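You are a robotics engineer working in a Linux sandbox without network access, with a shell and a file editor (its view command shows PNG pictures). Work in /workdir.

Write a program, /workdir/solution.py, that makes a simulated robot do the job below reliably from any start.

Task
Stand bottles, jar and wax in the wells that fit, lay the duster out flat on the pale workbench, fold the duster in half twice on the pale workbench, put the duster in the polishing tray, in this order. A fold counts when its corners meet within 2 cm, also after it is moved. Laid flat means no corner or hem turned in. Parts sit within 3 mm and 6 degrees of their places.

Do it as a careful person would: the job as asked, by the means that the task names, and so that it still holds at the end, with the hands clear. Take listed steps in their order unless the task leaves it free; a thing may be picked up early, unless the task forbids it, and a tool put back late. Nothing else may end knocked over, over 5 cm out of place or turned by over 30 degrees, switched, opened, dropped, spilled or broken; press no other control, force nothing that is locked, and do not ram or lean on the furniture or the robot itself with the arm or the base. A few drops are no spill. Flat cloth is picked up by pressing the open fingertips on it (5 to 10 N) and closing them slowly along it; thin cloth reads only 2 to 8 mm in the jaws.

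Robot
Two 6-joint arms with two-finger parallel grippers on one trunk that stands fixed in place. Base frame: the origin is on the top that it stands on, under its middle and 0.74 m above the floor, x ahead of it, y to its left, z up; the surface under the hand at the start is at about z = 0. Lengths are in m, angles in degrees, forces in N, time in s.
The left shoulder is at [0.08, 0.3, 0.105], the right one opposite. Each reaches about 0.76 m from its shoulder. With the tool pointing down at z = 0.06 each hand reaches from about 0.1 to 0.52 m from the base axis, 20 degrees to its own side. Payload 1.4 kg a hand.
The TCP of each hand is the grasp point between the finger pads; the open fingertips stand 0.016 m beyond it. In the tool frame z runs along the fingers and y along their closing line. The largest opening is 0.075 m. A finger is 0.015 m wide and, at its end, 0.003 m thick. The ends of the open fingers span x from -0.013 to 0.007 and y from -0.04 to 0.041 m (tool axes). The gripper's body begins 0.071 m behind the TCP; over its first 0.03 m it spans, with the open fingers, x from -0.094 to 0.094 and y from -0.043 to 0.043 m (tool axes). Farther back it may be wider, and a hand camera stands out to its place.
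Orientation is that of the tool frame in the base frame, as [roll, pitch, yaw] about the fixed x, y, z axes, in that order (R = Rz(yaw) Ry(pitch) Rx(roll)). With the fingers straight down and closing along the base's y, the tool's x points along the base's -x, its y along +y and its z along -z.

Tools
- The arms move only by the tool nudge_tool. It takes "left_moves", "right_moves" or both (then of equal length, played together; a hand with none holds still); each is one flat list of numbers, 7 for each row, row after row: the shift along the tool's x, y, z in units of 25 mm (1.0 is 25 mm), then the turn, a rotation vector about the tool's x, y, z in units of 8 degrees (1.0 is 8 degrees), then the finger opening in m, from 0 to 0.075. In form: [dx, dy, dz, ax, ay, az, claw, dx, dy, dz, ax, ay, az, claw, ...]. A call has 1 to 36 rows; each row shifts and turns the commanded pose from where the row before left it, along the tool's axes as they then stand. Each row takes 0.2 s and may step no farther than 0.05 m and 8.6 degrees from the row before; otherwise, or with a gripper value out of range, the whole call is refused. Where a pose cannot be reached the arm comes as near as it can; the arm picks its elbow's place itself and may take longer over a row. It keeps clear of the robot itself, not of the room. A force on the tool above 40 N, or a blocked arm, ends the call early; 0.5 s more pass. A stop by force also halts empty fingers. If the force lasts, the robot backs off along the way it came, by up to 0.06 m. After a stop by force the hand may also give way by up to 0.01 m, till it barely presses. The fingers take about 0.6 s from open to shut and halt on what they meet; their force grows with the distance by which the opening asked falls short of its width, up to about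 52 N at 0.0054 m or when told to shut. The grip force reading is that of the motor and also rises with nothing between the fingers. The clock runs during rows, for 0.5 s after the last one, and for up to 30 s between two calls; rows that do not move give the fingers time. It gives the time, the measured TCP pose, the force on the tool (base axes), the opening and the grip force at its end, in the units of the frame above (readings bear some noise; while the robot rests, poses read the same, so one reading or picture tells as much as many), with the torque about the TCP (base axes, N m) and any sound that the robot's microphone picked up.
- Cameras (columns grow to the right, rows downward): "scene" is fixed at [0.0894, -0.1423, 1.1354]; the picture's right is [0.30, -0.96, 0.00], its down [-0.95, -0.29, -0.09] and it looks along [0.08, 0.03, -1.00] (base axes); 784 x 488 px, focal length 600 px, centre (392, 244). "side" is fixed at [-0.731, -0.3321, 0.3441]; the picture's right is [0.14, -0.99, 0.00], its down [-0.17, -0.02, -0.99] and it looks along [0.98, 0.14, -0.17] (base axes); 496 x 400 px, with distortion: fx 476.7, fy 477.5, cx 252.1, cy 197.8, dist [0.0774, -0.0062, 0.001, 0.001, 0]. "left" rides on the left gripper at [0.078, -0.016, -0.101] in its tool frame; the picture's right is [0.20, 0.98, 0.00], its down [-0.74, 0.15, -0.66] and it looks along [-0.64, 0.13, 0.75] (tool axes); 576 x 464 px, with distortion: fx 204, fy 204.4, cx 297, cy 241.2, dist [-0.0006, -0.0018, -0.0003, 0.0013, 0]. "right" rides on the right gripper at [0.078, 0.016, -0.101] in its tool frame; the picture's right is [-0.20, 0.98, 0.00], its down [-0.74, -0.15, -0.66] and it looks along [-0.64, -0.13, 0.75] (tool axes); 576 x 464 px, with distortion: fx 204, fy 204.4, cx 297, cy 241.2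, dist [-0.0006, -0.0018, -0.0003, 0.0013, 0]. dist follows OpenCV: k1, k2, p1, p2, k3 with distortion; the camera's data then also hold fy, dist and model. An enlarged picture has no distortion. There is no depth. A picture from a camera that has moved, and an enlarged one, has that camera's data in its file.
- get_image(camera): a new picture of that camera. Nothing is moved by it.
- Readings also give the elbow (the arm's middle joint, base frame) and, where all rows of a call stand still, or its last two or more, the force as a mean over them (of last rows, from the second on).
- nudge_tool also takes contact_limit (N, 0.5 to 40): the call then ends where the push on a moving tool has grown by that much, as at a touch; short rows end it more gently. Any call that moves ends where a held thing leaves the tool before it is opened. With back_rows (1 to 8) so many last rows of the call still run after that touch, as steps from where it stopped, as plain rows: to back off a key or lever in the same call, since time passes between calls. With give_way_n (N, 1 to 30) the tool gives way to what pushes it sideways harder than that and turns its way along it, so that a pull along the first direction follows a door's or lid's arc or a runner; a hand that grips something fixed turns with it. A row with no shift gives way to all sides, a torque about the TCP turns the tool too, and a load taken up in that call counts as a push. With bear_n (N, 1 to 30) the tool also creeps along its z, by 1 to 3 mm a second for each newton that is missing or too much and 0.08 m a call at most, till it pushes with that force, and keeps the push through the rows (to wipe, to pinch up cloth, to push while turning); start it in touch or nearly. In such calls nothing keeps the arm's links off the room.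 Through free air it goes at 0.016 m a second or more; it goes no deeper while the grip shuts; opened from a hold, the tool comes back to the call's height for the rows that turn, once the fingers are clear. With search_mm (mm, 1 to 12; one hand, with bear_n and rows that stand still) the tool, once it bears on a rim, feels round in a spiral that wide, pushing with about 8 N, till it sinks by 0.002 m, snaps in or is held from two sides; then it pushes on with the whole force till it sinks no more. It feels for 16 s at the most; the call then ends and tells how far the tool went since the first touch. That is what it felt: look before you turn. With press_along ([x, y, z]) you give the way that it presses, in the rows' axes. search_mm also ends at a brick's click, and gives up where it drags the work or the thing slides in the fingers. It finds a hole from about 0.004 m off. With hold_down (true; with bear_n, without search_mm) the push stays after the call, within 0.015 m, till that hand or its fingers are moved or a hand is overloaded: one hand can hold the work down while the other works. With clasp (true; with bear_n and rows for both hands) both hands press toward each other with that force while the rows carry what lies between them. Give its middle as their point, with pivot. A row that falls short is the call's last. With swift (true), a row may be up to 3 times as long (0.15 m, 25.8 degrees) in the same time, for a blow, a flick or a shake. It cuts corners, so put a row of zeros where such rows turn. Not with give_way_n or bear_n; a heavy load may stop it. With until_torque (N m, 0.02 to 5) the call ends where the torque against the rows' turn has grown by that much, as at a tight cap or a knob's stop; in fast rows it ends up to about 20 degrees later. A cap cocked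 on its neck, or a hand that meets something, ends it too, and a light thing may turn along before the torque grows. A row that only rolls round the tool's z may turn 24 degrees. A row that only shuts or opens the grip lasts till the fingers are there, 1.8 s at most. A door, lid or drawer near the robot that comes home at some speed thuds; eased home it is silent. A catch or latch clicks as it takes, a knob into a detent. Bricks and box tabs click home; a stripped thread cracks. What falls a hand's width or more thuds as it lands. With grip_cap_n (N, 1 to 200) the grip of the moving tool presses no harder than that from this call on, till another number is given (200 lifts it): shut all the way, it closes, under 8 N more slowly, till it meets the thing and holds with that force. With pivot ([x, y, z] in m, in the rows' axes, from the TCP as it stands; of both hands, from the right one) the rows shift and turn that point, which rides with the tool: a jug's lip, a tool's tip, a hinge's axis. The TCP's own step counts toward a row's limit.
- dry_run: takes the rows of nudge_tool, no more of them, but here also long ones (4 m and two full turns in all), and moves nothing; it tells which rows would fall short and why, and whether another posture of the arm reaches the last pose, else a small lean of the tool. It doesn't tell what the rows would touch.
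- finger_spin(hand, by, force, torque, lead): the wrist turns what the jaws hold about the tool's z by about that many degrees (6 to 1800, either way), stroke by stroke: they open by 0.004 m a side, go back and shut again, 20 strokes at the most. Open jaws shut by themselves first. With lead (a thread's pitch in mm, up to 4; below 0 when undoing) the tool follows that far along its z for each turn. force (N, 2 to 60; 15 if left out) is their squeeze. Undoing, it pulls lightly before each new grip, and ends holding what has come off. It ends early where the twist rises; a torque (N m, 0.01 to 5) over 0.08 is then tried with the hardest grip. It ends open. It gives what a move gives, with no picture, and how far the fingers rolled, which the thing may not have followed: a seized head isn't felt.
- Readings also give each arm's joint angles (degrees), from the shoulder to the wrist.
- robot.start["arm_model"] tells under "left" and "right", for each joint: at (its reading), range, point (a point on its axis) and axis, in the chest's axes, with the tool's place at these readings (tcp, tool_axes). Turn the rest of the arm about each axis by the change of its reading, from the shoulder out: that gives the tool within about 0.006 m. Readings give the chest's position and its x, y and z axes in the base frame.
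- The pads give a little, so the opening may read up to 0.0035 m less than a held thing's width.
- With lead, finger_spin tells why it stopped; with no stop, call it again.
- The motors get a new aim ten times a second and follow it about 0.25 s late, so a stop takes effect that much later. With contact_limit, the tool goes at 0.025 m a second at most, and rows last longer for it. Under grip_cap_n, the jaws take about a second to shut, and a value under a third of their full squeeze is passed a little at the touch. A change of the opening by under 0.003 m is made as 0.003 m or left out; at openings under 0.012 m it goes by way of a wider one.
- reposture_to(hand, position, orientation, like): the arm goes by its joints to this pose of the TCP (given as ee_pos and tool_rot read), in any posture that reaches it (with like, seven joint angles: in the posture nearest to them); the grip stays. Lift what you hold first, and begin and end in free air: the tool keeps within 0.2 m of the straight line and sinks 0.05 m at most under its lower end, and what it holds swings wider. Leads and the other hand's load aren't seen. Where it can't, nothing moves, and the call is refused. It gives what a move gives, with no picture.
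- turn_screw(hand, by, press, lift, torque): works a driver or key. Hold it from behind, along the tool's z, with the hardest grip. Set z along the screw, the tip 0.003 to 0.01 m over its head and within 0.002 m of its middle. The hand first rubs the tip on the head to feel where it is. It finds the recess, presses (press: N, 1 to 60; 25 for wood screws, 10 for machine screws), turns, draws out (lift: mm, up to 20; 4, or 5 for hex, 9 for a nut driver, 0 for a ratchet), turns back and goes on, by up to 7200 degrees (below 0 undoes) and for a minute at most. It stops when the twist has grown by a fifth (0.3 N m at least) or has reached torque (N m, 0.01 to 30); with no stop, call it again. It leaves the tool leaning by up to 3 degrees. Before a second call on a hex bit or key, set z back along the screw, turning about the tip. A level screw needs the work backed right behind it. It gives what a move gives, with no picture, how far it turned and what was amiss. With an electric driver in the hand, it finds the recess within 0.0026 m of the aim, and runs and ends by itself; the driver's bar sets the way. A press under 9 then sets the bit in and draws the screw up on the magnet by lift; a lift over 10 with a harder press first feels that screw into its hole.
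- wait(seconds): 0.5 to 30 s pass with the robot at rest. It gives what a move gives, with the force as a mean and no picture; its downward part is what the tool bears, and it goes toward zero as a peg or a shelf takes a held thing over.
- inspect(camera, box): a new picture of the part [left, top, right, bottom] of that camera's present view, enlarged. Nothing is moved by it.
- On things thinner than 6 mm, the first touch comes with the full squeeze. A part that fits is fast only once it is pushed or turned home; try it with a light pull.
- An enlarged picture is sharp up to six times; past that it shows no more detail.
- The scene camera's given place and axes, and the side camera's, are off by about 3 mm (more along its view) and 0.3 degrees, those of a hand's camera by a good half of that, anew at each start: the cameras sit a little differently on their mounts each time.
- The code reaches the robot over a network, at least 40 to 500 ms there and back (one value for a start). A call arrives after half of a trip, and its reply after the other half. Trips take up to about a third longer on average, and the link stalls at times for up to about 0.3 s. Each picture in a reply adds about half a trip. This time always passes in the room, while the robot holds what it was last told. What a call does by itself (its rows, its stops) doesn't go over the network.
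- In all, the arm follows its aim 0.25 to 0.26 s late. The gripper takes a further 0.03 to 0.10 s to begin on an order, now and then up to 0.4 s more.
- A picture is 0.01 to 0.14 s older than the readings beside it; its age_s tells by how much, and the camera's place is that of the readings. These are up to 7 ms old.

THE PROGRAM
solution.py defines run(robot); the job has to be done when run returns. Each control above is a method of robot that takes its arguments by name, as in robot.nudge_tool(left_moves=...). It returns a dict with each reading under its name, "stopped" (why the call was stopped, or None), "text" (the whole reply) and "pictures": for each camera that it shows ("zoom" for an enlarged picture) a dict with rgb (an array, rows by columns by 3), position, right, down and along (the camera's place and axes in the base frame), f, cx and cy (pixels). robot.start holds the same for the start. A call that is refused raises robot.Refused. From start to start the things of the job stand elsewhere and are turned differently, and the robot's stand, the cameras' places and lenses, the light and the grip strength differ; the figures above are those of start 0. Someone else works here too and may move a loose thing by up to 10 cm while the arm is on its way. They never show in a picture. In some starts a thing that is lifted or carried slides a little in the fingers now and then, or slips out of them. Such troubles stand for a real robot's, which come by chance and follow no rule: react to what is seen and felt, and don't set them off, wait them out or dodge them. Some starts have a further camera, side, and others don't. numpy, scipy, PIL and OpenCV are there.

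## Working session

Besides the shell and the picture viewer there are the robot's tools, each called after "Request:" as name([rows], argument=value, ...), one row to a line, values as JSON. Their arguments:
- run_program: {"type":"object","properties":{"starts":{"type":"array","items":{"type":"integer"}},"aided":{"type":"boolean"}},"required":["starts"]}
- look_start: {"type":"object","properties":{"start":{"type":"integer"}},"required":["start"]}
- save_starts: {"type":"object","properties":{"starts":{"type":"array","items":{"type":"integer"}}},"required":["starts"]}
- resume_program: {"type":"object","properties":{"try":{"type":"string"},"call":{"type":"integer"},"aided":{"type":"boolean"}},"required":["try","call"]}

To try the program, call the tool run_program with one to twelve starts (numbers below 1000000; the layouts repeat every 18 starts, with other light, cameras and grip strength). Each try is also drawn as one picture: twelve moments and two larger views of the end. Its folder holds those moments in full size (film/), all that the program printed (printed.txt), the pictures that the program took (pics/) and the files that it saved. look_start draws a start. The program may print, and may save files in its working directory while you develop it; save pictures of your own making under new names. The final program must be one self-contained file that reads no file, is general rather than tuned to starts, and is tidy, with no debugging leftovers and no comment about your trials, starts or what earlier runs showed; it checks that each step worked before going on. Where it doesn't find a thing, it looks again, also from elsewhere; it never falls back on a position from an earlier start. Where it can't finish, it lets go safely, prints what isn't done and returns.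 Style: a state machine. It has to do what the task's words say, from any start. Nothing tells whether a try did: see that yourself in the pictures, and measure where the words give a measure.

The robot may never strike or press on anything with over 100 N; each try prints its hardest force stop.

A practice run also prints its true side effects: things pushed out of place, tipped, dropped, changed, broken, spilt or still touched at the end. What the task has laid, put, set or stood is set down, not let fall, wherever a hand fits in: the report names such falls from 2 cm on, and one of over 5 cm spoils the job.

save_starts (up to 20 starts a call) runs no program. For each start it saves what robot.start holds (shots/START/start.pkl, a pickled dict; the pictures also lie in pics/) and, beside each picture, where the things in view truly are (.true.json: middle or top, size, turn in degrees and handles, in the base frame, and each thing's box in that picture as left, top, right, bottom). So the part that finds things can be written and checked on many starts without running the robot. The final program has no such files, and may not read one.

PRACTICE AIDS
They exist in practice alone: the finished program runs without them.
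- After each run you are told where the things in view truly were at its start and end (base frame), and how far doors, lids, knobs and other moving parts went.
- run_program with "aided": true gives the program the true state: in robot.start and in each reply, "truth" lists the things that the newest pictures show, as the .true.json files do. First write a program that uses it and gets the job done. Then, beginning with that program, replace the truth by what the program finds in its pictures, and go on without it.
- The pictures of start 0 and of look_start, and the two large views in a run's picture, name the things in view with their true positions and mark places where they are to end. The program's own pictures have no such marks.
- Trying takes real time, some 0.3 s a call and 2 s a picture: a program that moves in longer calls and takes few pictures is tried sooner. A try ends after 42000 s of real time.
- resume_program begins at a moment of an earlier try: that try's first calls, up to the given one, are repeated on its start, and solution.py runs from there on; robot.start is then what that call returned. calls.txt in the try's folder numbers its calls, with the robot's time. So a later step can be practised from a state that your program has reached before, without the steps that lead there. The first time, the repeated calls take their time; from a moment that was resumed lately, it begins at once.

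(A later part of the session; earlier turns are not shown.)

```bash
cd /workdir && cat parts/10_base.py parts/20_arm.py
```

```text
"""Stand four containers in their wells, spread and fold a duster, and put it in the tray."""
import contextlib
import functools
import itertools

import cv2
import numpy as np
from scipy import ndimage
from scipy.optimize import least_squares

# ------------------------------------------------------------------ geometry

UP = np.array([0.0, 0.0, 1.0])


class Setback(Exception):
    """A step did not work out; the state machine decides what follows."""


def vec(*parts):
    return np.hstack(parts).astype(float)


def unit(v):
    v = np.asarray(v, float)
    return v / (np.linalg.norm(v) + 1e-12)


def dist(a, b):
    return float(np.linalg.norm(np.asarray(a, float) - b))


def wrap(angle, period=360.0):
    return (angle + period / 2) % period - period / 2


def heading(v):
    return float(np.degrees(np.arctan2(v[1], v[0])))


def toward(angle):
    return np.array([np.cos(np.radians(angle)), np.sin(np.radians(angle))])


def rot_x(angle):
    c, s = np.cos(np.radians(angle)), np.sin(np.radians(angle))
    return np.array([[1, 0, 0], [0, c, -s], [0, s, c]])


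def rot_y(angle):
    c, s = np.cos(np.radians(angle)), np.sin(np.radians(angle))
    return np.array([[c, 0, s], [0, 1, 0], [-s, 0, c]])


def rot_z(angle):
    c, s = np.cos(np.radians(angle)), np.sin(np.radians(angle))
    return np.array([[c, -s, 0], [s, c, 0], [0, 0, 1]])


def rot(vector):
    """Rotation matrix of a rotation vector in degrees."""
    return cv2.Rodrigues(np.radians(np.asarray(vector, float)))[0]


def rotvec(R):
    """Rotation vector of a rotation matrix, in degrees."""
    axis = np.array([R[2, 1] - R[1, 2], R[0, 2] - R[2, 0], R[1, 0] - R[0, 1]]) / 2
    sine = np.linalg.norm(axis)
    return axis * np.degrees(np.arctan2(sine, (np.trace(R) - 1) / 2)) / max(sine, 1e-12)


def upright(yaw):
    """Tool pointing straight down, its camera looking along the heading yaw."""
    return rot_z(yaw) @ np.diag([-1.0, 1.0, -1.0])


def leaning(yaw, lean, lean_heading):
    """As upright, with the fingertips swung out by lean toward lean_heading."""
    return rot_z(lean_heading) @ rot_y(-lean) @ upright(yaw - lean_heading)


def attitude(yaw, lean):
    """Tool axes for a yaw and a lean about the closing line, which keeps the two fingertips level."""
    return leaning(yaw, lean, yaw)


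def patch(low, high, count=7):
    """Points spread over a rectangle of the bench."""
    return np.array([vec(x, y, 0) for x in np.linspace(low[0], high[0], count) for y in np.linspace(low[1], high[1], count)])


# ------------------------------------------------------------------- cameras

def project(cam, points):
    d = np.asarray(points, float) - cam["position"]
    z = np.maximum(d @ cam["along"], 1e-4)
    x, y = d @ cam["right"] / z, d @ cam["down"] / z
    if cam.get("dist") is not None:
        k1, k2, p1, p2, k3 = cam["dist"]
        xs, ys = np.clip(x, -2, 2), np.clip(y, -2, 2)
        r2 = xs * xs + ys * ys
        gain = 1 + r2 * (k1 + r2 * (k2 + r2 * k3))
        x, y = (x * gain + 2 * p1 * xs * ys + p2 * (r2 + 2 * xs * xs),
                y * gain + p1 * (r2 + 2 * ys * ys) + 2 * p2 * xs * ys)
    return np.stack([cam["f"] * x + cam["cx"], cam.get("fy", cam["f"]) * y + cam["cy"]], -1)


def in_picture(cam, pixels, border=0):
    rows, cols = cam["rgb"].shape[:2]
    return ((pixels > border) & (pixels < [cols - border, rows - border])).all(-1)


def sample(image, pixels):
    """Image values at pixel places given in an array of any shape."""
    shape = pixels.shape[:-1]
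    flat = (pixels.reshape(-1, 2) - 0.5).astype(np.float32)
    count = len(flat)
    flat = np.vstack([flat, np.zeros((1000 - count % 1000, 2), np.float32)]).reshape(-1, 1000, 2)
    values = cv2.remap(image, flat[..., 0], flat[..., 1], cv2.INTER_LINEAR, borderMode=cv2.BORDER_REPLICATE)
    return values.reshape(-1, *image.shape[2:])[:count].reshape(*shape, *image.shape[2:])


def carried(cam, R, shift):
    """The camera after the rigid motion x -> R x + shift."""
    return dict(cam, position=R @ cam["position"] + shift,
                right=R @ cam["right"], down=R @ cam["down"], along=R @ cam["along"])


def nudged(cam, change, pivot):
    """The camera shifted (mm) and turned (degrees) about a pivot."""
    R = rot(change[3:])
    return carried(cam, R, pivot - R @ pivot + change[:3] / 1000)


class Grid:
    """A top-down raster of part of the bench; rows run along x, columns along y."""

    def __init__(self, low, high, cell):
        self.low, self.cell = np.array(low, float), cell
        self.shape = tuple(np.ceil((np.array(high) - low) / cell).astype(int))

    def places(self):
        return self.place(np.moveaxis(np.indices(self.shape), 0, -1))

    def place(self, index):
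        return self.low + np.asarray(index) * self.cell

    def index(self, place):
        return (np.asarray(place)[..., :2] - self.low) / self.cell

    def read(self, raster, place):
        i = np.clip(np.rint(self.index(place)).astype(int), 0, np.array(self.shape) - 1)
        return raster[i[..., 0], i[..., 1]]

    def picture(self, cam, z=0.0):
        """The camera's picture laid on the plane z, and which cells it covers."""
        points = np.dstack([self.places(), np.full(self.shape, z)])
        pixels = project(cam, points)
        shrink = self.cell * cam["f"] / max(cam["position"][2], 0.1)
        rgb = cv2.GaussianBlur(cam["rgb"], (0, 0), 0.4 * shrink) if shrink > 1.5 else cam["rgb"]
        return sample(rgb, pixels), in_picture(cam, pixels, 1)


# ---------------------------------------------------------------------- arms

UPPER_ARM, FOREARM, FOREARM_BEND, WRIST = 0.264, 0.2523, 13.76, 0.0738
WRIST_TO_TCP = np.array([0.044, 0.0, 0.1667])
FINGERTIP = np.array([-0.003, 0.0, 0.016])
JOINT_LOW = np.array([-140.0, -80.0, 26.0, -83.0, -80.0, -113.0])
JOINT_HIGH = np.array([140.0, 112.0, 168.0, 83.0, 80.0, 113.0])
OPEN = 0.075
# Spread of the errors that an arm is calibrated for: joint zeros (degrees), base shift (mm),
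# base tilt (degrees), elbow sag (degrees per metre of lever), camera mount (mm, degrees).
ERROR_SPREAD = vec([0.4, 0.5, 1.0, 3, 2.5, 3], [10, 8, 3], [0.25, 0.25], [2.0], [1.7] * 3, [0.2] * 3)


def chain(axis, q):
    """TCP, tool axes and the places of shoulder, elbow, wrist and hand for joint angles q."""
    turn = rot_z(q[0])
    shoulder = axis + 0.02 * turn[:, 0]
    elbow = shoulder + UPPER_ARM * turn @ rot_y(q[1])[:, 2]
    wrist = elbow + FOREARM * turn @ rot_y(q[1] + q[2] - FOREARM_BEND)[:, 2]
    pitch = turn @ rot_y(q[1] + q[2] + q[3])
    hand = wrist + WRIST * pitch[:, 2]
    R = pitch @ rot_x(q[4]) @ rot_z(q[5])
    return hand + R @ WRIST_TO_TCP, R, (shoulder, elbow, wrist, hand)


def solve_chain(axis, p, R):
    """Joint angles for a pose; where it is too far, the elbow's angle lies beyond its limit."""
    hand = p - R @ WRIST_TO_TCP - axis
    yaw = heading(hand)
    local = rot_z(-yaw) @ R
    swing = np.degrees(np.arcsin(np.clip(-local[1, 2], -1, 1)))
    pitch = wrap(heading([local[2, 2], local[0, 2]]) - 120) + 120
    roll = heading((rot_x(-swing) @ rot_y(-pitch) @ local)[:, 0])
    out, up = vec(np.hypot(hand[0], hand[1]) - 0.02, hand[2]) - WRIST * toward(pitch)[::-1]
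    cosine = (out ** 2 + up ** 2 - UPPER_ARM ** 2 - FOREARM ** 2) / (2 * UPPER_ARM * FOREARM)
    bend = np.degrees(np.arccos(np.clip(cosine, -1, 1))) - 200 * max(cosine - 1, 0)
    shoulder = heading([up, out]) - heading(vec(UPPER_ARM, 0) + FOREARM * toward(bend))
    return vec(yaw, shoulder, bend + FOREARM_BEND, pitch - shoulder - bend - FOREARM_BEND, swing, roll)


def slack(q):
    """Degrees that the nearest joint has left to its limit."""
    return float(min((q - JOINT_LOW).min(), (JOINT_HIGH - q).min()))


class Arm:
    """One arm, commanded in true poses; its calibration turns them into motor poses."""

    def __init__(self, rig, name):
        self.rig, self.name = rig, name
        self.side = 1 if name == "left" else -1
        self.axis = np.array([0.06, 0.3 * self.side, 0.105])
        self.errors = np.zeros(len(ERROR_SPREAD))
        self.sightings = []
        self.calibrated = self.holding = self.fell_short = False
        self.attitude = 0.0, 0.0
        self.width = min(self.reading("width"), OPEN)
        self.aim = p, R = self.motor_pose()
        self.camera = carried(rig.reply["pictures"][name], R.T, -R.T @ p)
        self.rest = None, None

    def reading(self, what):
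        return self.rig.reply[f"{self.name}_{what}"]

    def motor_pose(self):
        roll, pitch, yaw = self.reading("tool_rot")
        return vec(self.reading("ee_pos")), rot_z(yaw) @ rot_y(pitch) @ rot_x(roll)

    def motor_joints(self, pose=None):
        return solve_chain(self.axis, *(pose or self.motor_pose()))

    def bearing(self, place):
        return heading(np.asarray(place)[:2] - self.axis[:2])

    def radius(self, place):
        return dist(np.asarray(place)[:2], self.axis[:2])

    @staticmethod
    def joint_errors(q, errors):
        lever = FOREARM * np.sin(np.radians(q[1] + q[2] - FOREARM_BEND)) + 0.1 * np.sin(np.radians(q[1:4].sum()))
        return errors[:6] + vec(0, 0, errors[11] * (lever - 0.25), 0, 0, 0)

    def true_pose(self, q, errors=None):
        errors = self.errors if errors is None else errors
        p, R, _ = chain(self.axis, q + self.joint_errors(q, errors))
        tilt = rot(vec(errors[9:11], 0))
        return self.axis + tilt @ (p - self.axis) + errors[6:9] / 1000, tilt @ R

    def joints_for(self, p, R):
        untilt = rot(vec(-self.errors[9:11], 0))
        q = solve_chain(self.axis, self.axis + untilt @ (p - self.errors[6:9] / 1000 - self.axis), untilt @ R)
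        return q - self.joint_errors(q, self.errors)

    def pose(self):
        return self.true_pose(self.motor_joints())

    def aimed(self):
        return self.true_pose(self.motor_joints(self.aim))

    def tip(self):
        p, R = self.pose()
        return p + R @ FINGERTIP

    def raised(self, height):
        """The aimed pose with the fingertips higher, pitched outward if the arm needs that."""
        p, R = self.aimed()
        tip, across = p + R @ FINGERTIP + height * UP, vec(toward(self.bearing(p) - 90), 0)
        poses = [(tip - axes @ FINGERTIP, axes) for axes in (rot(across * pitch) @ R for pitch in range(0, 31, 2))]
        return max(poses, key=lambda pose: min(slack(self.joints_for(*pose)), 2))

    def true_camera(self, cam, q, errors=None):
        """A picture of this hand's camera with the camera put where it truly was."""
        errors = self.errors if errors is None else errors
        p0, R0, _ = chain(self.axis, q)
        p, R = self.true_pose(q, errors)
        turn = R @ rot(errors[15:18]) @ R0.T
        offset = R0.T @ (cam["position"] - p0) + errors[12:15] / 1000
        return carried(cam, turn, p + R @ offset - turn @ cam["position"])

    def learn(self, cam, q, seen, covariance):
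        """Add a measured place of the hand camera and fit the arm's errors to all so far."""
        bare = [{k: c[k] for k in ("position", "right", "down", "along")} for c in (cam, seen)]
        weight = np.linalg.inv(np.linalg.cholesky(covariance + np.diag([0.6] * 3 + [0.04] * 3)))
        self.sightings.append((bare[0], q, bare[1], weight))
        self.errors = least_squares(self.misfit, self.errors, loss="soft_l1", f_scale=2.0,
                                    x_scale=ERROR_SPREAD).x

    def misfit(self, errors):
        parts = [errors / ERROR_SPREAD]
        for cam, q, seen, weight in self.sightings:
            model = self.true_camera(cam, q, errors)
            turn = sum(np.outer(model[k], seen[k]) for k in ("right", "down", "along"))
            parts.append(weight @ vec(1000 * (model["position"] - seen["position"]), rotvec(turn)))
        return np.concatenate(parts)

    def spheres(self, q, width):
        """Centres and radii of balls that enclose the arm; the fingers' ten come first."""
        p, R = self.true_pose(q)
        shoulder, elbow, wrist, hand = chain(self.axis, q)[2]
        crank = elbow + 0.06 * rot_z(q[0]) @ rot_y(q[1] + q[2] - 90)[:, 2]
        finger = [(-0.003, 0.002, 0.008, 0.008), (-0.012, 0.005, -0.012, 0.014), (-0.008, 0.01, -0.036, 0.015),
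                  (-0.04, 0.01, -0.035, 0.016), (-0.078, 0.01, -0.05, 0.016)]
        balls = [(x, s * (width / 2 + y), z, r) for x, y, z, r in finger for s in (-1, 1)]
        balls += [(x, y, -0.08, 0.026) for x in (-0.02, -0.07) for y in (-0.02, 0.02)]
        balls += [(0.085, -0.016 * self.side, -0.105, 0.02), (0.035, 0, -0.115, 0.015), (-0.044, 0, -0.12, 0.035)]
        balls = np.array(balls)
        motor = hand - 0.066 * rot_z(q[0]) @ rot_y(q[1:4].sum())[:, 0]
        links = [motor, hand, wrist, elbow, crank]
        links += [a + (b - a) * t for a, b in ((shoulder, elbow), (crank, wrist)) for t in (0.25, 0.5, 0.75)]
        return (np.vstack([p + balls[:, :3] @ R.T, links]),
                vec(balls[:, 3], 0.043, 0.045, 0.05, 0.055, 0.045, [0.04] * 6))

    def resting_spheres(self):
        if self.rest[0] is not self.aim:
            self.rest = self.aim, self.spheres(self.motor_joints(self.aim), OPEN)
        return self.rest[1]

    def sweep(self, q0, q1):
        """Joint angles, one set for each row, along a straight line in joint space."""
        poses = [chain(self.axis, q0 + (q1 - q0) * k / 8)[:2] for k in range(9)]
        longest = max(max(dist(a[0], b[0]) / 0.044, np.linalg.norm(rotvec(a[1].T @ b[1])) / 8)
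                      for a, b in zip(poses, poses[1:]))
        count = int(max(1, np.ceil(8 * longest)))
        return [q0 + (q1 - q0) * k / count for k in range(1, count + 1)]

    def rows(self, path, widths):
        rows, (p0, R0) = [], self.aim
        for q, self.width in zip(path, widths):
            p1, R1, _ = chain(self.axis, q)
            rows += vec(R0.T @ (p1 - p0) / 0.025, rotvec(R0.T @ R1) / 8, self.width).tolist()
            p0, R0 = p1, R1
        return rows

    def note_aim(self, path, options):
        """Keep track of the commanded pose, which a stop or a press leaves off the path's end."""
        text, (now, axes) = self.rig.reply["text"], self.motor_pose()
        p, R = chain(self.axis, path[-1])[:2]
        if "the measured one" in text:
            p, R = now, axes
        elif self.rig.reply["stopped"] or "search_mm" in options:
            p, R = now, min((chain(self.axis, q) for q in path), key=lambda pose: dist(pose[0], now))[1]
        elif "bear_n" in options:
            p = vec(p[:2], now[2])
        self.aim, self.fell_short = (p, R), f"{self.name} hand out of reach" in text and dist(p, now) > 0.015

    def play(self, path, width=None, **options):
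        return self.rig.play([self], [path], width, **options)

    def follow(self, poses, **options):
        return self.rig.follow([self], [[pose] for pose in poses], **options)

    def shift(self, by, **options):
        return self.rig.shift([self], by, **options)

    def hold(self, width=None, rows=1, **options):
        return self.rig.hold([self], width, rows, **options)

    def settle(self, p, R):
        self.rig.settle([self], [(p, R)])


def lines(arms, stations, step, turn):
    """For each arm the joint angles, row by row, along straight lines through its poses."""
    paths, last = [[] for _ in arms], [arm.aimed() for arm in arms]
    for poses in stations:
        moves = [(p1 - p0, rotvec(R0.T @ R1)) for (p0, R0), (p1, R1) in zip(last, poses)]
        count = int(np.ceil(max(max(np.linalg.norm(d) / step, np.linalg.norm(w) / turn, 1) for d, w in moves)))
        for arm, path, (p, R), (d, w) in zip(arms, paths, last, moves):
            path += [arm.joints_for(p + d * k / count, R @ rot(w * k / count)) for k in range(1, count + 1)]
        last = poses
    return paths


class Rig:
    """The robot's calls, with the last readings kept."""

    def __init__(self, robot):
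        self.robot, self.reply = robot, robot.start
        self.scene = robot.start["pictures"]["scene"]
        self.arms = [Arm(self, "left"), Arm(self, "right")]

    def other(self, arm):
        return self.arms[arm is self.arms[0]]

    def play(self, arms, paths, width=None, **options):
        """Run joint paths of equal length together; gives why they were stopped, or None."""
        if any(min(map(slack, path)) < min(slack(arm.motor_joints(arm.aim)), 0) - 2 for arm, path in zip(arms, paths)):
            raise Setback("a pose on the way is out of reach")
        widths = [np.broadcast_to(arm.width if width is None else width, len(paths[0])) for arm in arms]
        for first in range(0, len(paths[0]), 36):
            parts = [path[first:first + 36] for path in paths]
            moves = {f"{arm.name}_moves": arm.rows(part, w[first:]) for arm, part, w in zip(arms, parts, widths)}
            self.reply = self.robot.nudge_tool(**moves, **options)
            for arm, part in zip(arms, parts):
                arm.note_aim(part, options)
            if self.reply["stopped"]:
                return self.reply["stopped"]
        return "a hand fell short of its pose" if any(arm.fell_short for arm in arms) else None

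    def follow(self, arms, stations, step=0.04, turn=7.5, **options):
        return self.play(arms, lines(arms, stations, step, turn), **options)

    def shift(self, arms, by, **options):
        return self.follow(arms, [[(p + by, R) for p, R in (arm.aimed() for arm in arms)]], **options)

    def rise(self, arms, height, **options):
        return self.follow(arms, [[arm.raised(height) for arm in arms]], step=0.015, **options)

    def hold(self, arms, width=None, rows=1, **options):
        """Stand still, with a new opening if one is given."""
        return self.play(arms, [[arm.motor_joints(arm.aim)] * rows for arm in arms], width, **options)

    def settle(self, arms, poses, within=0.001):
        """Take out what the soft joints leave between the tools and their poses."""
        for _ in range(3):
            if all(dist(p, now) < within and np.linalg.norm(rotvec(axes.T @ R)) < 700 * within
                   for (p, R), (now, axes) in zip(poses, (arm.pose() for arm in arms))):
                break
            for arm in arms:
                arm.aim = arm.motor_pose()
            if self.follow(arms, [poses]):
                break

    def picture(self, camera):
        return self.robot.get_image(camera=camera)["pictures"][camera]

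    def close_up(self, camera, view, points, pad=4):
        """An enlarged picture of the part of a view that holds the points."""
        size = np.array(view["rgb"].shape[1::-1])
        pixels = project(view, points)
        low = np.clip(pixels.min(0) - pad, 0, size - 24)
        high = np.clip(pixels.max(0) + pad, low + 24, size)
        return self.robot.inspect(camera=camera, box=[int(v) for v in (*low, *high)])["pictures"]["zoom"]
```

```bash
cd /workdir && cat parts/30_tray.py
```

```text
# ------------------------------------------------------ the tray and its things

FLOOR, RACK_TOP, RIM_TOP, RACK_FRONT = 0.006, 0.0203, 0.028, 0.08
TRAY_HALF, TRAY_INNER = np.array([0.12, 0.16]), np.array([0.1132, 0.1532])
FREE_FLOOR = np.array([0.0, -0.036])
TINT_SPREAD = np.array([0.3, 0.12, 0.16])


class Container:
    """A round container, its well in the tray's axes, and the coloured rings by which it is known.

    A ring is (height, inner radius, outer radius, tints against the tray's floor); the first is the top.
    """

    def __init__(self, name, well_x, well_radius, radius, grip_height, rings):
        self.name, self.well, self.well_radius = name, vec(well_x, 0.116), well_radius
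        self.radius, self.grip_height, self.rings = radius, grip_height, rings
        self.height, self.foot = rings[0][0], None

    def find(self, cam, layers, tray):
        """Look for the container in and round the tray; tells whether it was seen."""
        grid = Grid(tray.middle - 0.33, tray.middle + 0.33, 0.0015)
        away = np.hypot(*(np.indices((45, 45)) - 22)) * grid.cell
        score = np.exp(-tray.gap(grid.places()) / 0.15)
        for height, inner, outer, tint in self.rings:
            pixels = project(cam, np.dstack([grid.places(), np.full(grid.shape, FLOOR + height)]))
            alike = np.exp(-0.5 * (((sample(layers, pixels) - tint) / TINT_SPREAD) ** 2).sum(-1)) * in_picture(cam, pixels)
            within, around = (cv2.filter2D(alike, -1, ring / ring.sum()) for ring in
                              ((away >= inner) & (away <= outer), abs(away - outer - 0.005) < 0.002))
            score = score * (np.sqrt(abs(within)) if inner else np.maximum(within - around, 0))
        if score.max() < 0.12:
            return False
        place = grid.place(np.unravel_index(score.argmax(), score.shape))
        level = FLOOR if tray.gap(place) == 0 else 0.0
        top = on_level(vec(place, FLOOR + self.height), cam["position"], level + self.height)
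        self.foot = vec(self.fit_top(cam, layers, top)[0], level)
        return True

    def fit_top(self, cam, layers, top):
        """The middle of the circle at which the top's colour ends, and the share of it that shows clearly."""
        rays = np.array([vec(toward(angle), 0) for angle in range(0, 360, 10)])
        radius, offsets = self.rings[0][2], np.arange(-0.004, 0.0041, 0.0004)
        for _ in range(2):
            own = np.median(sample(layers, project(cam, top + 0.5 * radius * rays)), 0)
            seen = sample(layers, project(cam, top + (radius + offsets)[:, None] * rays[:, None]))
            place, size = strongest_steps(np.minimum(np.linalg.norm(seen - own, axis=-1), 0.5), offsets)
            fit = least_squares(lambda x: rays[:, :2] @ x[:2] + x[2] - 1000 * place, np.zeros(3), loss="cauchy", f_scale=0.4)
            top = top + vec(fit.x[:2], 0) / 1000
        return top[:2], float(((abs(fit.fun) < 1) & (size > 0.04)).mean())


def make_containers():
    return [Container("shellac bottle", -0.085, 0.020, 0.0195, 0.052,
                      [(0.095, 0, 0.0095, (-0.45, -0.22, -0.33)), (0.068, 0.012, 0.018, (-0.89, 0.27, -0.11))]),
            Container("pumice jar", 0.030, 0.025, 0.0245, 0.041, [(0.055, 0, 0.0245, (-0.2, -0.46, -0.7))]),
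            Container("wax stick", 0.089, 0.0165, 0.016, 0.052, [(0.075, 0, 0.016, (0.22, -0.01, 0.4))]),
            Container("oil bottle", -0.030, 0.013, 0.0125, 0.046,
                      [(0.080, 0, 0.008, (0.47, -0.24, -0.28)), (0.056, 0.008, 0.012, (-0.6, -0.35, 0.08))])]


def tints(rgb, blur):
    """Log brightness, redness and yellowness, which the light changes only by a constant."""
    r, g, b = np.moveaxis(np.log(cv2.GaussianBlur(rgb.astype(np.float32), (0, 0), blur) + 4), -1, 0)
    return g, r - g, g - b


def edge_layers(rgb, blur):
    """The two images in which the tray's edges are sought: brightness and warmth."""
    light, red, yellow = tints(rgb, blur)
    return np.dstack([np.exp(light) / 100, 3 * red + 1.5 * yellow])


class Edges:
    """Points on a model's outlines, with normals, the layer that shows them and their sense."""

    def __init__(self):
        self.parts = []

    def add(self, points, normals, layer, sense, visible=True):
        count = len(points)
        rest = [np.broadcast_to(v, count) for v in (layer, sense, visible)]
        self.parts.append((points, np.broadcast_to(normals, points.shape), *rest))

    def arrays(self):
        return [np.concatenate(column) for column in zip(*self.parts)]


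def on_level(points, eye, z):
    """Where the sight lines through the points cross the level z."""
    return points + (eye - points) * ((z - points[..., 2]) / (eye[2] - points[..., 2]))[..., None]


def hidden_by(points, eye, foot, radius, height):
    """Which points an upright cylinder hides from the eye."""
    low, run = points[:, :2], (on_level(points, eye, foot[2] + height) - points)[:, :2]
    t = np.clip(((foot[:2] - low) * run).sum(1) / ((run ** 2).sum(1) + 1e-12), 0, 1)
    return np.linalg.norm(low + t[:, None] * run - foot[:2], axis=1) < radius


class Tray:
    """The tray's place, the outline of cloth in it, and the model of its edges, which also serves to locate cameras."""

    def __init__(self, containers):
        self.containers = containers
        self.middle, self.yaw = None, 0.0
        self.cloth = np.ones((1, 2))

    def to_base(self, local):
        return np.asarray(local) @ rot_z(self.yaw).T + vec(self.middle, 0)

    def to_local(self, points):
        return (np.asarray(points) - vec(self.middle, 0)) @ rot_z(self.yaw)

    def put(self, place):
        """Note a new place (x, y, yaw); what stands in the tray goes along."""
        things = [(t, self.to_local(t.foot)) for t in self.containers if t.foot is not None]
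        self.middle, self.yaw = place[:2], place[2]
        for thing, local in things:
            thing.foot = self.to_base(local)

    def outline(self, grow=0.0, z=0.0):
        return self.to_base([vec((TRAY_HALF + grow) * s, z) for s in ((1, 1), (-1, 1), (-1, -1), (1, -1))])

    def well(self, thing):
        return self.to_base(vec(thing.well, FLOOR))

    def seated(self, thing):
        return dist(thing.foot, self.well(thing)) < 0.003

    def gap(self, places):
        """Level distance of places from the tray's outside."""
        local = (np.asarray(places)[..., :2] - self.middle) @ rot_z(self.yaw)[:2, :2]
        return np.linalg.norm(np.maximum(abs(local) - TRAY_HALF, 0), axis=-1)

    def find_containers(self, cam):
        """Note where the containers stand; gives those that the picture does not show."""
        layers = np.dstack(tints(cam["rgb"], 0.6))
        floor = self.to_base(patch((-0.1, -0.14), (0.1, 0.07), 15) + FLOOR * UP)
        layers -= np.median(sample(layers, project(cam, floor)), 0)
        return [thing for thing in self.containers if not thing.find(cam, layers, self)]

    def edges(self, eye):
        """The edges that show from the eye: points, normals, layers and senses, in the base frame."""
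        eye_local, model = self.to_local(eye), Edges()
        ring = np.array([vec(toward(a), 0) for a in range(0, 360, 10)])

        def over_rim(points):
            return (abs(on_level(points, eye_local, RIM_TOP)[:, :2]) < TRAY_INNER - 0.003).all(1)

        def straight(axis, at, z, ends, count):
            points = np.column_stack([np.full(count, at), np.linspace(*ends, count), np.full(count, z)])
            return points[:, [1, 0, 2]] if axis else points

        for thing in self.containers:
            top, bottom = (vec(thing.well, z) + thing.well_radius * ring for z in (RACK_TOP, FLOOR))
            past = [np.linalg.norm(on_level(p, eye_local, z)[:, :2] - thing.well, axis=1) - thing.well_radius
                    for p, z in ((top, FLOOR), (bottom, RACK_TOP))]
            model.add(top, ring, 0, np.sign(past[0]), (abs(past[0]) > 0.003) & over_rim(top))
            model.add(bottom, ring, 0, -1, (past[1] < -0.003) & over_rim(bottom))
        front = straight(1, RACK_FRONT, RACK_TOP if eye_local[1] > RACK_FRONT else FLOOR, (-0.1, 0.1), 30)
        model.add(front, [0, -1, 0], 0, 1, over_rim(front))
        for axis, sign in itertools.product((0, 1), (-1, 1)):
            normal, out = sign * np.eye(3)[axis], sign * eye_local[axis]
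            if (axis, sign) != (1, -1):
                ends, count = ((-0.1, 0.1), 30) if axis else ((0.09, 0.143), 10)
                z = RACK_TOP if out < TRAY_INNER[axis] else 0.026
                model.add(straight(axis, sign * TRAY_INNER[axis], z, ends, count), normal, 0, 1)
            span = TRAY_HALF[1 - axis] - 0.015
            z = 0.0236 if out < TRAY_HALF[axis] else 0.005
            model.add(straight(axis, sign * (TRAY_HALF[axis] + 0.0004), z, (-span, span), 32), normal, 1, -1)
        points, normals, layers, senses, visible = model.arrays()
        points, normals = self.to_base(points), normals @ rot_z(self.yaw).T
        for thing in self.containers:
            if thing.foot is not None:
                visible = visible & ~hidden_by(points, eye, thing.foot, thing.radius + 0.005, thing.height + 0.003)
        return points[visible], normals[visible], layers[visible], senses[visible]

    def find(self, cam, yaws=range(0, 360, 3)):
        """Search a whole scene picture for a warm rectangle with a dark rack at one end."""
        grid = Grid([-0.05, -0.55], [0.75, 0.55], 0.004)
        rgb, seen = grid.picture(cam, 0.015)
        light, red, yellow = tints(rgb, 0.8)
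        wood = seen & (yellow > np.percentile(yellow[seen], 45))
        warm = np.clip((red - np.median(red[wood])) / 0.1, -0.3, 1) * seen
        rack = np.clip((np.median(light[wood]) - light) / 0.5, 0, 1) * np.clip(warm, 0, 1)
        cells = (np.moveaxis(np.indices((113, 113)), 0, -1) - 56) * grid.cell
        rough = []
        for yaw in yaws:
            local = cells @ rot_z(yaw)[:2, :2]
            inside = (abs(local) < TRAY_HALF).all(-1)
            around = (abs(local) < TRAY_HALF + 0.025).all(-1) & ~inside
            end = inside & (local[..., 1] > RACK_FRONT)
            score = sum(cv2.filter2D(layer.astype(np.float32), -1, (a / a.sum() - b / b.sum()).astype(np.float32))
                        for layer, a, b in ((warm, inside, around), (rack, end, inside & ~end)))
            rough.append((score.max(), grid.place(np.unravel_index(score.argmax(), score.shape)), yaw))
        fits = []
        while rough:
            _, middle, yaw = max(rough, key=lambda r: r[0])
            rough = [r for r in rough if abs(wrap(r[2] - yaw)) > 25]
            for rack_hidden in (0, 0.02, 0.04, 0.06):
                self.put(vec(middle + rack_hidden * toward(yaw + 90), yaw))
                fits.append((self.fit(cam, doubt=14), self.middle, self.yaw))
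        agreement, *place = max(fits, key=lambda f: f[0])
        self.put(vec(*place))
        return agreement

    def fit(self, cam, blocked=None, doubt=9):
        """Refine a place that is off by up to doubt mm; gives how well the picture agrees."""
        pixel = cam["f"] / dist(cam["position"], vec(self.middle, 0)) / 1000
        for reach in (doubt, 9, 5, 3, 1.5, 1):
            found = EdgeMatch(cam, self.edges(cam["position"]), max(reach * pixel, 2), blocked)
            if found.count < 40:
                return 0.0
            pivot = vec(self.middle, 0)
            fit = least_squares(lambda x: found.misfit(nudged(cam, vec(x[:2], 0, 0, 0, x[2]), pivot)), np.zeros(3),
                                loss="cauchy", f_scale=max(0.5, reach * pixel / 5))
            self.put(vec(self.middle - fit.x[:2] / 1000, self.yaw - fit.x[2]))
        return self.agreement(cam, blocked, pixel)

    def agreement(self, cam, blocked, pixel):
        """The share of edges that show where they should, along the worse of the tray's axes; 0 if the rack doesn't."""
        light = tints(cam["rgb"], 1)[0]
        rack, floor = (np.median(sample(light, project(cam, self.to_base(
            [vec(x, y, z) for x in np.linspace(-0.1, 0.1, 21) for y in ys]))))
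            for ys, z in (((0.087, 0.147), RACK_TOP), ((-0.087, -0.145), FLOOR)))
        edges = self.edges(cam["position"])
        lengthwise = abs(edges[1] @ rot_z(self.yaw))[:, 0] > 0.7
        matches = [EdgeMatch(cam, [part[group] for part in edges], max(4 * pixel, 2), blocked) for group in (lengthwise, ~lengthwise)]
        return min(match.agreement(cam, max(1.0, 2 * pixel), 0.15) for match in matches) * (floor - rack > 0.12)

    def locate_camera(self, cam, pivot, spread, search):
        """Where a hand camera truly was, from the tray's edges: camera, covariance and agreement."""
        blocked = finger_mask(cam["rgb"])
        results = []
        for change in self.likely_turns(cam, pivot, blocked) if search else [np.zeros(6)]:
            for reach in (8, 5, 3, 2):
                now = nudged(cam, change, pivot)
                found = EdgeMatch(now, self.edges(now["position"]), reach, blocked)
                if found.count < 25:
                    break
                fit = least_squares(lambda x: vec(found.misfit(nudged(cam, x, pivot)), 0.4 * x / spread), change,
                                    loss="cauchy", f_scale=max(0.4, reach / 5))
                change = fit.x
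            else:
                now = nudged(cam, change, pivot)
                at_camera = np.eye(6)
                at_camera[:3, 3:] = np.radians(1000) * np.cross(np.eye(3), now["position"] - pivot).T
                covariance = at_camera @ np.linalg.inv(fit.jac.T @ fit.jac) @ at_camera.T * 0.5
                results.append((now, covariance, found.agreement(now, 0.8)))
        return max(results, key=lambda r: r[2], default=(cam, None, 0.0))

    def likely_turns(self, cam, pivot, blocked):
        """The few turns of a camera that bring the model's edges nearest to the picture's."""
        points, normals, layers, senses = self.edges(cam["position"])
        across = image_normals(cam, points, normals)
        steps = np.arange(-7.5, 7.6, 1.5)
        changes = np.array([vec(0, 0, 0, turn) for turn in itertools.product(steps, repeat=3)])
        pixels = np.array([project(nudged(cam, x, pivot), points) for x in changes])
        image = edge_layers(cam["rgb"], 2.5)
        jump = (sample(image, pixels + 3 * across) - sample(image, pixels - 3 * across))[:, np.arange(len(points)), layers]
        usable = in_picture(cam, pixels, 3) & (sample(blocked, pixels) == 0)
        chosen = []
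        for k in np.argsort(-(np.clip(jump * senses, -0.3, 0.3) * usable).sum(1)):
            if all(abs(changes[k] - other).max() > 2 for other in chosen):
                chosen.append(changes[k])
                if len(chosen) == 4:
                    break
        return chosen


def finger_mask(rgb):
    """The dark grey gripper in the lower part of a hand picture."""
    smooth = cv2.GaussianBlur(rgb.astype(np.float32), (0, 0), 1.5)
    most, least = smooth.max(2), smooth.min(2)
    mask = (most - least < 0.22 * most + 3) & (most < 110)
    mask[:int(0.41 * len(mask))] = False
    return cv2.dilate(mask.astype(np.uint8), np.ones((9, 9), np.uint8))


def image_normals(cam, points, normals):
    """Unit vectors in the picture across level edges, on the side of their normals."""
    pixels = project(cam, points)
    across = (project(cam, points + 1e-4 * np.cross(normals, UP)) - pixels)[:, ::-1] * [1, -1]
    across /= np.linalg.norm(across, axis=1, keepdims=True) + 1e-12
    return across * np.sign(((project(cam, points + 1e-4 * normals) - pixels) * across).sum(1))[:, None]


def strongest_steps(profiles, offsets):
    """Place and size of the steepest rise in each profile, favouring the middle."""
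    slope, offsets = profiles[:, 2:] - profiles[:, :-2], offsets[1:-1]
    k = np.clip((slope * np.exp(-0.5 * (offsets / offsets[-1]) ** 2)).argmax(1), 1, len(offsets) - 2)
    before, peak, after = (slope[np.arange(len(k)), k + d] for d in (-1, 0, 1))
    fine = 0.5 * (before - after) / np.minimum(before - 2 * peak + after, -1e-9)
    return offsets[k] + np.clip(fine, -1, 1) * (offsets[1] - offsets[0]), peak * (peak >= before) * (peak >= after)


class EdgeMatch:
    """A model's edge points paired with the edges found next to them in a picture."""

    def __init__(self, cam, edges, reach, blocked=None):
        pixels = project(cam, edges[0])
        usable = in_picture(cam, pixels, 3) & (True if blocked is None else sample(blocked, pixels) == 0)
        points, normals, layers, senses, pixels = (a[usable] for a in (*edges, pixels))
        across = image_normals(cam, points, normals)
        offsets = np.arange(-reach - 1, reach + 1.01, 0.5)
        profiles = sample(edge_layers(cam["rgb"], max(0.9, reach / 4)), pixels[:, None] + offsets[:, None] * across[:, None])
        place, size = strongest_steps(profiles[np.arange(len(points)), :, layers] * senses[:, None], offsets)
        good = size > 0.012
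        self.total, self.count = len(points), good.sum()
        self.points, self.across, self.pixels = points[good], across[good], (pixels + place[:, None] * across)[good]
        self.weight = (np.minimum(size / 0.06, 1) * np.where(layers == 1, 0.5, 1))[good]

    def distances(self, cam):
        return ((project(cam, self.points) - self.pixels) * self.across).sum(1)

    def misfit(self, cam):
        return self.distances(cam) * self.weight

    def agreement(self, cam, within, weight=0.0):
        return float(((abs(self.distances(cam)) < within) & (self.weight > weight)).sum() / max(self.total, 1))
```

```bash
cd /workdir && cat parts/40_room.py parts/50_slide.py
```

```text
# ------------------------------------------------------------------- the room

RAISED = [(-35, 75, 60), (-10, 70, 70), (-25, 105, 70), (-10, 35, 65), (20, 45, 70), (-30, 50, 60)]
BACK_LIMIT, FRONT_LIMIT, SIDE_LIMIT, CLUTTER_TOP, OVERHEAD = -0.17, 0.72, 0.43, 0.28, 0.9


def yellower_than_wood(rgb, bench):
    """How much yellower each cell is than the wood among the bench's cells: cloth is more so, grey things are less."""
    yellow, wood = tints(rgb, 0.7)[2], 0.3
    for window in (0.2, 0.1):
        wood = np.median(np.append(yellow[bench & (abs(yellow - wood) < window)], wood))
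    return yellow - wood


def prism_gap(level_gap, z, top):
    return np.hypot(level_gap, np.maximum(z - top, 0))


def ball_gap(ours, theirs):
    return float((np.linalg.norm(ours[0][:, None] - theirs[0], axis=2) - ours[1][:, None] - theirs[1]).min())


class Room:
    """What the arms must keep clear of, and the ways round it."""

    def __init__(self, rig, tray):
        self.rig, self.tray = rig, tray
        self.grid = Grid([-0.25, -1.0], [0.8, 1.0], 0.005)
        self.bare, self.overseen = np.zeros((2, *self.grid.shape), bool)
        self.clutter_gap = np.ones(self.grid.shape)
        self.front, self.open_side = FRONT_LIMIT, 0

    def survey(self, cam):
        """Note what a picture shows of the bench: its bare parts, its front edge and the clutter at its sides."""
        rgb, seen = self.grid.picture(cam)
        x, y = np.moveaxis(self.grid.places(), -1, 0)
        seen &= np.hypot(x - cam["position"][0], y - cam["position"][1]) < 2.2 * cam["position"][2]
        bench = seen & (self.bare if self.bare.any() else x < 0.45)
        if bench.sum() < 1000:
            return
        bare = ndimage.binary_opening(seen & (yellower_than_wood(rgb, bench) > -0.085), iterations=2)
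        overhead = cam["position"][2] > OVERHEAD
        self.overseen |= seen & overhead
        self.bare |= bare & (overhead | ~self.overseen | (abs(y) > SIDE_LIMIT))
        shares = self.bare[:, abs(y[0]) < SIDE_LIMIT].mean(1)
        self.front = float(x[(x[:, 0] > 0.4) & (shares < 0.3) | (x[:, 0] > FRONT_LIMIT), 0][0]) - 0.012
        clutter = ~self.bare & (abs(y) > SIDE_LIMIT + 0.07) & (x < self.front - 0.03)
        self.clutter_gap = ndimage.distance_transform_edt(~ndimage.binary_opening(clutter)) * self.grid.cell

    def clearance(self, arm, q, width=OPEN, touching=False, spare=None, others=True):
        """Least gap between an arm and its surroundings; touching fingers may be at bench or tray."""
        centres, radii = arm.spheres(q, width)
        x, y, z = centres.T
        low = np.minimum(z, prism_gap(self.tray.gap(centres), z, RIM_TOP))
        low[:4] += touching
        gaps = [low, x - BACK_LIMIT, FRONT_LIMIT - x, np.hypot(x, y) - 0.045,
                prism_gap(self.grid.read(self.clutter_gap, centres), z, CLUTTER_TOP)]
        gaps += [SIDE_LIMIT - side * y for side in (1, -1) if side != self.open_side]
        gaps += [prism_gap(np.maximum(np.hypot(x - t.foot[0], y - t.foot[1]) - t.radius, 0), z, t.foot[2] + t.height)
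                 for t in self.tray.containers if t.foot is not None and t is not spare]
        for other in self.rig.arms:
            mount = prism_gap(np.maximum(np.hypot(x - other.axis[0], y - other.axis[1]) - 0.05, 0), z, 0.14)
            plate = np.linalg.norm(np.maximum(abs(centres[:, :2] - other.axis[:2]) - [0.04, 0.1], 0), axis=1)
            gaps += [np.minimum(mount, prism_gap(plate, z, 0.02)) + (np.arange(len(z)) > 19)]
            if others and other is not arm:
                theirs, sizes = other.resting_spheres()
                gaps.append((np.linalg.norm(centres[:, None] - theirs, axis=2) - sizes).min(1) - 0.02)
        return float((np.min(gaps, 0) - radii).min())

    def route(self, arm, goal, margin):
        """A joint path to the goal that keeps its distance, by way of raised postures if need be."""
        if not arm.fell_short:
            arm.aim = arm.motor_pose()
        start = arm.motor_joints(arm.aim)
        margin = min(margin, *(self.clearance(arm, q, arm.width) - 0.004 for q in (start, goal)))
        leaving, arriving = ([vec(q[0], *posture, 0, q[5]) for posture in RAISED] for q in (start, goal))
        ahead = [vec(bearing, *posture, 0, 0) for bearing in (-20 * arm.side, 0) for posture in RAISED]
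        ways = [[]] + [[q] for q in leaving + arriving + ahead] + [[a, b] for a in leaving for b in arriving]
        ways += [[a, b, c] for a, c in zip(leaving, arriving) for b in ahead]
        ways += [[arm.joints_for(*arm.raised(0.06)), *way] for way in ways[:25]]
        legs = {}

        def leg(a, b):
            key = a.tobytes() + b.tobytes()
            if key not in legs:
                path = arm.sweep(a, b)
                legs[key] = path if all(self.clearance(arm, q, arm.width) >= margin for q in path) else None
            return legs[key]

        for stops in sorted(([start, *way, goal] for way in ways), key=lambda s: abs(np.diff(s, axis=0))[:, :5].sum()):
            if all(leg(a, b) for a, b in zip(stops, stops[1:])):
                return [q for a, b in zip(stops, stops[1:]) for q in leg(a, b)]
        return None

    def travel(self, arm, goal, width=None):
        self.make_way(arm, [goal])
        path = self.route(arm, goal, 0.02 if arm.calibrated else 0.04)
        if path is None:
            raise Setback(f"no free way for the {arm.name} arm")
        if arm.play(path, width):
            raise Setback(f"the {arm.name} arm met something on its way")

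    def make_way(self, arm, path, gap=0.05):
        """Send the other arm off if it stands near a path of this one."""
        other = self.rig.other(arm)
        taken = [np.concatenate(part) for part in zip(*(arm.spheres(q, OPEN) for q in path))]
        if ball_gap(taken, other.resting_spheres()) < gap and not other.holding:
            self.stand_aside(other, lambda q: max(gap + 0.03 - ball_gap(taken, other.spheres(q, OPEN)), 0))

    def hidden(self, arm, q, points):
        """Which points the arm hides from the scene camera."""
        centres, radii = arm.spheres(q, arm.width)
        eye = self.rig.scene["position"]
        rays = (points - eye) / np.linalg.norm(points - eye, axis=1, keepdims=True)
        return (np.linalg.norm(np.cross(rays[:, None], centres - eye), axis=2) < radii + 0.02).any(1)

    def clear_view(self, points):
        """Take the arms out of the scene camera's view of the points; one that is hemmed in waits for the other."""
        waiting = sorted(self.rig.arms, key=lambda arm: arm.tip()[2])
        for arm in waiting:
            if self.hidden(arm, arm.motor_joints(arm.aim), points).any() or arm.tip()[2] < 0.15:
                if not self.stand_aside(arm, lambda q: self.hidden(arm, q, points).mean()) and len(waiting) == 2:
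                    self.make_way(arm, [arm.motor_joints()], 0.1)
                    waiting.append(arm)

    def stand_aside(self, arm, cost):
        """Raise an arm to the posture of least cost that it can get to; tells whether there was one."""
        now = arm.motor_joints(arm.aim)
        spots = [vec(arm.side * bearing, *posture, 0, 0) for bearing in range(-50, 111, 10) for posture in RAISED]
        spots = [q for q in spots if self.clearance(arm, q) > 0.03 and arm.side * arm.true_pose(q)[0][1] > 0.12]
        for q in sorted(spots, key=lambda q: cost(q) + abs(q - now).sum() / 20000)[:15]:
            path = self.route(arm, q, 0.02 if arm.calibrated else 0.04)
            if abs(q - now).max() < 1 or (path and not arm.play(path)):
                return True
        return False

    def arm_mask(self, cam):
        """Where the arms show in a picture of the scene camera."""
        mask = np.zeros(cam["rgb"].shape[:2], np.uint8)
        for arm in self.rig.arms:
            centres, radii = arm.resting_spheres()
            sizes = cam["f"] * (radii + 0.012) / ((centres - cam["position"]) @ cam["along"])
            for pixel, size in zip(project(cam, centres), sizes):
                cv2.circle(mask, tuple(int(v) for v in pixel), int(size), 1, -1)
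        return mask


# ---------------------------------------------------------------- calibration

def hand_camera_at(arm, q):
    """The hand camera as it would stand at joint angles q."""
    p, R = arm.true_pose(q)
    return carried(arm.camera, R, p)


def hand_picture(rig, arm):
    arm.hold()
    return arm.true_camera(rig.picture(arm.name), arm.motor_joints())


def in_hand_view(cam, points):
    """Which points show in a hand picture beside and above the fingers."""
    pixels = project(cam, points)
    size = np.array(cam["rgb"].shape[1::-1])
    u, v = (pixels / size).T
    return in_picture(cam, pixels, 10) & ((v < 0.46) | ((abs(u - 0.5) > 0.27) & (v < 0.62)))


def look_at(room, arm, points):
    """A picture of the points by a hand camera, from where it sees most of them and steeply."""
    random, views = np.random.default_rng(0), []
    for q in random.uniform([-110, -40, 30, 0, -70, -100], [110, 50, 120, 78, 70, 100], (3000, 6)):
        cam = hand_camera_at(arm, q)
        steepness = unit(cam["position"] - points.mean(0))[2]
        views.append((in_hand_view(cam, points).mean() + 0.5 * steepness, q))
    for _, q in sorted(views, key=lambda view: -view[0]):
        if arm.true_pose(q)[0][2] > 0.15 and room.clearance(arm, q, others=False) > 0.04:
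            room.make_way(arm, [q])
            if room.route(arm, q, 0.02):
                room.travel(arm, q, OPEN)
                cam = hand_picture(room.rig, arm)
                room.survey(cam)
                return cam
    raise Setback(f"the {arm.name} hand has nowhere to look from")


def tray_views(room, arm, count):
    """Postures, as unlike each other as can be, from which the hand camera sees the tray well."""
    tray, random = room.tray, np.random.default_rng(0)
    wells = np.array([tray.well(thing) for thing in tray.containers])
    views = []
    for _ in range(6000):
        p = vec(random.uniform(0.1, 0.55), arm.side * random.uniform(-0.12, 0.38), random.uniform(0.11, 0.22))
        bearing = arm.bearing(p)
        R = leaning(bearing + random.uniform(-110, 110), random.uniform(0, 40), bearing + random.uniform(-50, 50))
        q = arm.joints_for(p, R)
        if slack(q) < 4:
            continue
        cam = hand_camera_at(arm, q)
        if (in_hand_view(cam, wells).sum() >= 3 and in_hand_view(cam, tray.outline()).sum() >= 2
                and dist(cam["position"], vec(tray.middle, 0)) < 0.42 and room.clearance(arm, q, others=False) > 0.045):
            views.append((dist(cam["position"], wells.mean(0)), q))
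    views = [q for _, q in sorted(views, key=lambda v: v[0])[:max(len(views) // 2, 3 * count)]]
    chosen = views[:1]
    while len(chosen) < min(count, len(views)):
        chosen.append(max(views, key=lambda q: min(dist(q, other) for other in chosen)))
    order = chosen[:1]
    while len(order) < len(chosen):
        order.append(min((q for q in chosen if not any(q is o for o in order)), key=lambda q: dist(q, order[-1])))
    return order


def sight_tray(room, arm):
    """Locate the hand camera by the tray, and learn from that."""
    cam, q = room.rig.picture(arm.name), arm.motor_joints()
    unsure = len(arm.sightings) < 3
    spread = vec([12] * 3, [3] * 3) if unsure else vec([5] * 3, [1.2] * 3)
    seen, covariance, agreement = room.tray.locate_camera(arm.true_camera(cam, q), arm.pose()[0] + 0.1 * UP,
                                                          spread, unsure)
    if agreement > 0.5:
        arm.learn(cam, q, seen, covariance)
        room.survey(seen)


def calibrate(room, arm):
    """Show the tray to the hand camera from several postures and fit the arm's errors."""
    arm.sightings, arm.errors = [], 0 * arm.errors
    for q in tray_views(room, arm, 9):
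        room.make_way(arm, [q])
        if room.route(arm, q, 0.04):
            room.travel(arm, q, OPEN)
            arm.hold()
            sight_tray(room, arm)
    misfit = abs(arm.misfit(arm.errors))[len(arm.errors):]
    if len(arm.sightings) < 5 or np.median(misfit) > 1.5:
        raise Setback(f"the {arm.name} arm could not be calibrated")
    arm.calibrated = True

# ----------------------------------------------------------- sliding the tray

RIM_SPOTS = ([(vec(side * 0.1166, y), 90) for side in (-1, 1) for y in (-0.13, -0.09, -0.04, 0.0, 0.04)]
             + [(vec(x, -0.1566), 0) for x in (-0.08, 0.0, 0.08)])


def tray_from_above(room):
    """Measure the tray's place with the scene camera; gives the enlarged picture, or None."""
    rig, tray = room.rig, room.tray
    for again in (False, True):
        if again:
            believed = vec(tray.middle, tray.yaw)
            if tray.find(rig.picture("scene"), tray.yaw + np.arange(-51, 52, 3)) < 0.25:
                tray.put(believed)
                break
        points = tray.to_base(patch((-0.13, -0.17), (0.13, 0.17)))
        room.clear_view(points)
        view = rig.close_up("scene", rig.scene, np.vstack([tray.outline(0.02), tray.outline(0, 0.1)]))
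        blocked, believed = room.arm_mask(view), vec(tray.middle, tray.yaw)
        pixels = project(view, points)
        shown = in_picture(view, pixels) & (sample(blocked, pixels) == 0)
        if shown.mean() > 0.55 and tray.fit(view, blocked, 20) > (0.3 if again else 0.48):
            return view
        tray.put(believed)
    return None


def find_tray(room):
    """Measure the tray's place, from above or else with a hand camera; gives the picture."""
    view, tray = tray_from_above(room), room.tray
    if view is not None:
        return view
    for arm in sorted((a for a in room.rig.arms if a.calibrated), key=lambda a: -a.radius(tray.middle)):
        for q in tray_views(room, arm, 3):
            room.travel(arm, q, OPEN)
            view, believed = hand_picture(room.rig, arm), vec(tray.middle, tray.yaw)
            if tray.fit(view, finger_mask(view["rgb"]), 20) > 0.45:
                return view
            tray.put(believed)
    raise Setback("the tray is not to be seen")


def tray_course(tray, stops):
    """Places (x, y, yaw) of the tray, a small step apart, on its way through the stops."""
    course = [vec(tray.middle, tray.yaw)]
    for stop in stops:
        start = course[-1]
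        move = vec(stop[:2] - start[:2], wrap(stop[2] - start[2]))
        count = int(max(1, np.linalg.norm(move[:2]) / 0.012, abs(move[2]) / 3))
        course += [start + move * k / count for k in range(1, count + 1)]
    return course


def free_course(tray, goal):
    """The most direct course to the goal on which the tray clears the robot's feet."""
    feet = np.array([vec(0.1, side * y) for side in (1, -1) for y in np.linspace(0.2, 0.4, 9)]
                    + [0.05 * toward(angle) for angle in range(-90, 91, 30)])

    def gap(place):
        return np.linalg.norm(np.maximum(abs((feet - place[:2]) @ rot_z(place[2])[:2, :2]) - TRAY_HALF, 0), axis=1).min()

    out, back = (vec(max(place[0], 0.29), np.clip(place[1], -0.08, 0.08)) for place in (tray.middle, goal))
    for stops in ([], [vec(out, tray.yaw)], [vec(back, goal[2])], [vec(out, tray.yaw), vec(back, goal[2])]):
        course = tray_course(tray, [*stops, goal])
        straight_at_sides = all(abs(place[1]) < 0.2 or abs(wrap(place[2] - 90, 180)) < 10 for place in course[3:])
        if straight_at_sides and min(map(gap, course)) > min(gap(course[0]), gap(goal), 0.02) - 0.004:
            break
    return course


def rim_pose(place, spot, yaw, lean):
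    R = rot_z(place[2]) @ leaning(yaw, lean, yaw)
    return vec(place[:2], 0) + rot_z(place[2]) @ vec(spot, 0.012) - R @ FINGERTIP, R


def best_rim_grip(room, course):
    """The arm and the poses with which one grip on the rim takes the tray farthest along its course."""
    tray, best = room.tray, (0, None, [])
    for arm, (spot, along), flip, lean in itertools.product(room.rig.arms, RIM_SPOTS, (0, 180), (0, -15, 15, -30, 30)):
        poses, least = [], 90
        cramped = max(0.03 - np.linalg.norm(tray.cloth - spot, axis=1).min(), 0)
        for place in course:
            pose = rim_pose(place, spot, along + flip, lean)
            q = arm.joints_for(*pose)
            if min(slack(q), slack(arm.joints_for(pose[0] + 0.045 * UP, pose[1]))) < 3:
                break
            tray.put(place)
            if room.clearance(arm, q, 0.024, touching=True, others=False) < 0.006:
                break
            poses.append(pose)
            least = min(least, slack(q))
        score = len(poses) * (1 - 30 * cramped) + (min(least, 20) - abs(lean) / 3) / 40
        if len(poses) > 1 and score > best[0]:
            best = score, arm, poses
    tray.put(course[0])
    return best[1:]


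def slide_tray(room, goal, within=0.012):
    """Slide the tray by its rim to a place (x, y, yaw), turning it where there is room to."""
    rig, tray = room.rig, room.tray
    for _ in range(8):
        if dist(tray.middle, goal[:2]) < within and abs(wrap(goal[2] - tray.yaw)) < 300 * within:
            return
        course = free_course(tray, goal)
        arm, poses = best_rim_grip(room, course)
        if arm is None:
            raise Setback("no grip on the tray's rim is within reach")
        p, R = poses[0]
        room.make_way(arm, [arm.joints_for(*pose) for pose in poses[::4]])
        room.travel(arm, arm.joints_for(p + 0.045 * UP, R), 0.024)
        arm.settle(p + 0.03 * UP, R)
        if not arm.follow([(p, R)], step=0.01, contact_limit=15):
            arm.hold(0.0)
            if 0.003 < arm.reading("width") < 0.01:
                if not arm.follow(poses[1:], step=0.015):
                    arm.settle(*poses[-1])
                tray.put(course[np.argmin([dist(pose[0], arm.pose()[0]) for pose in poses])])
        arm.hold(0.024)
        arm.shift(0.04 * UP)
        find_tray(room)
    raise Setback("the tray did not get to its place")
```

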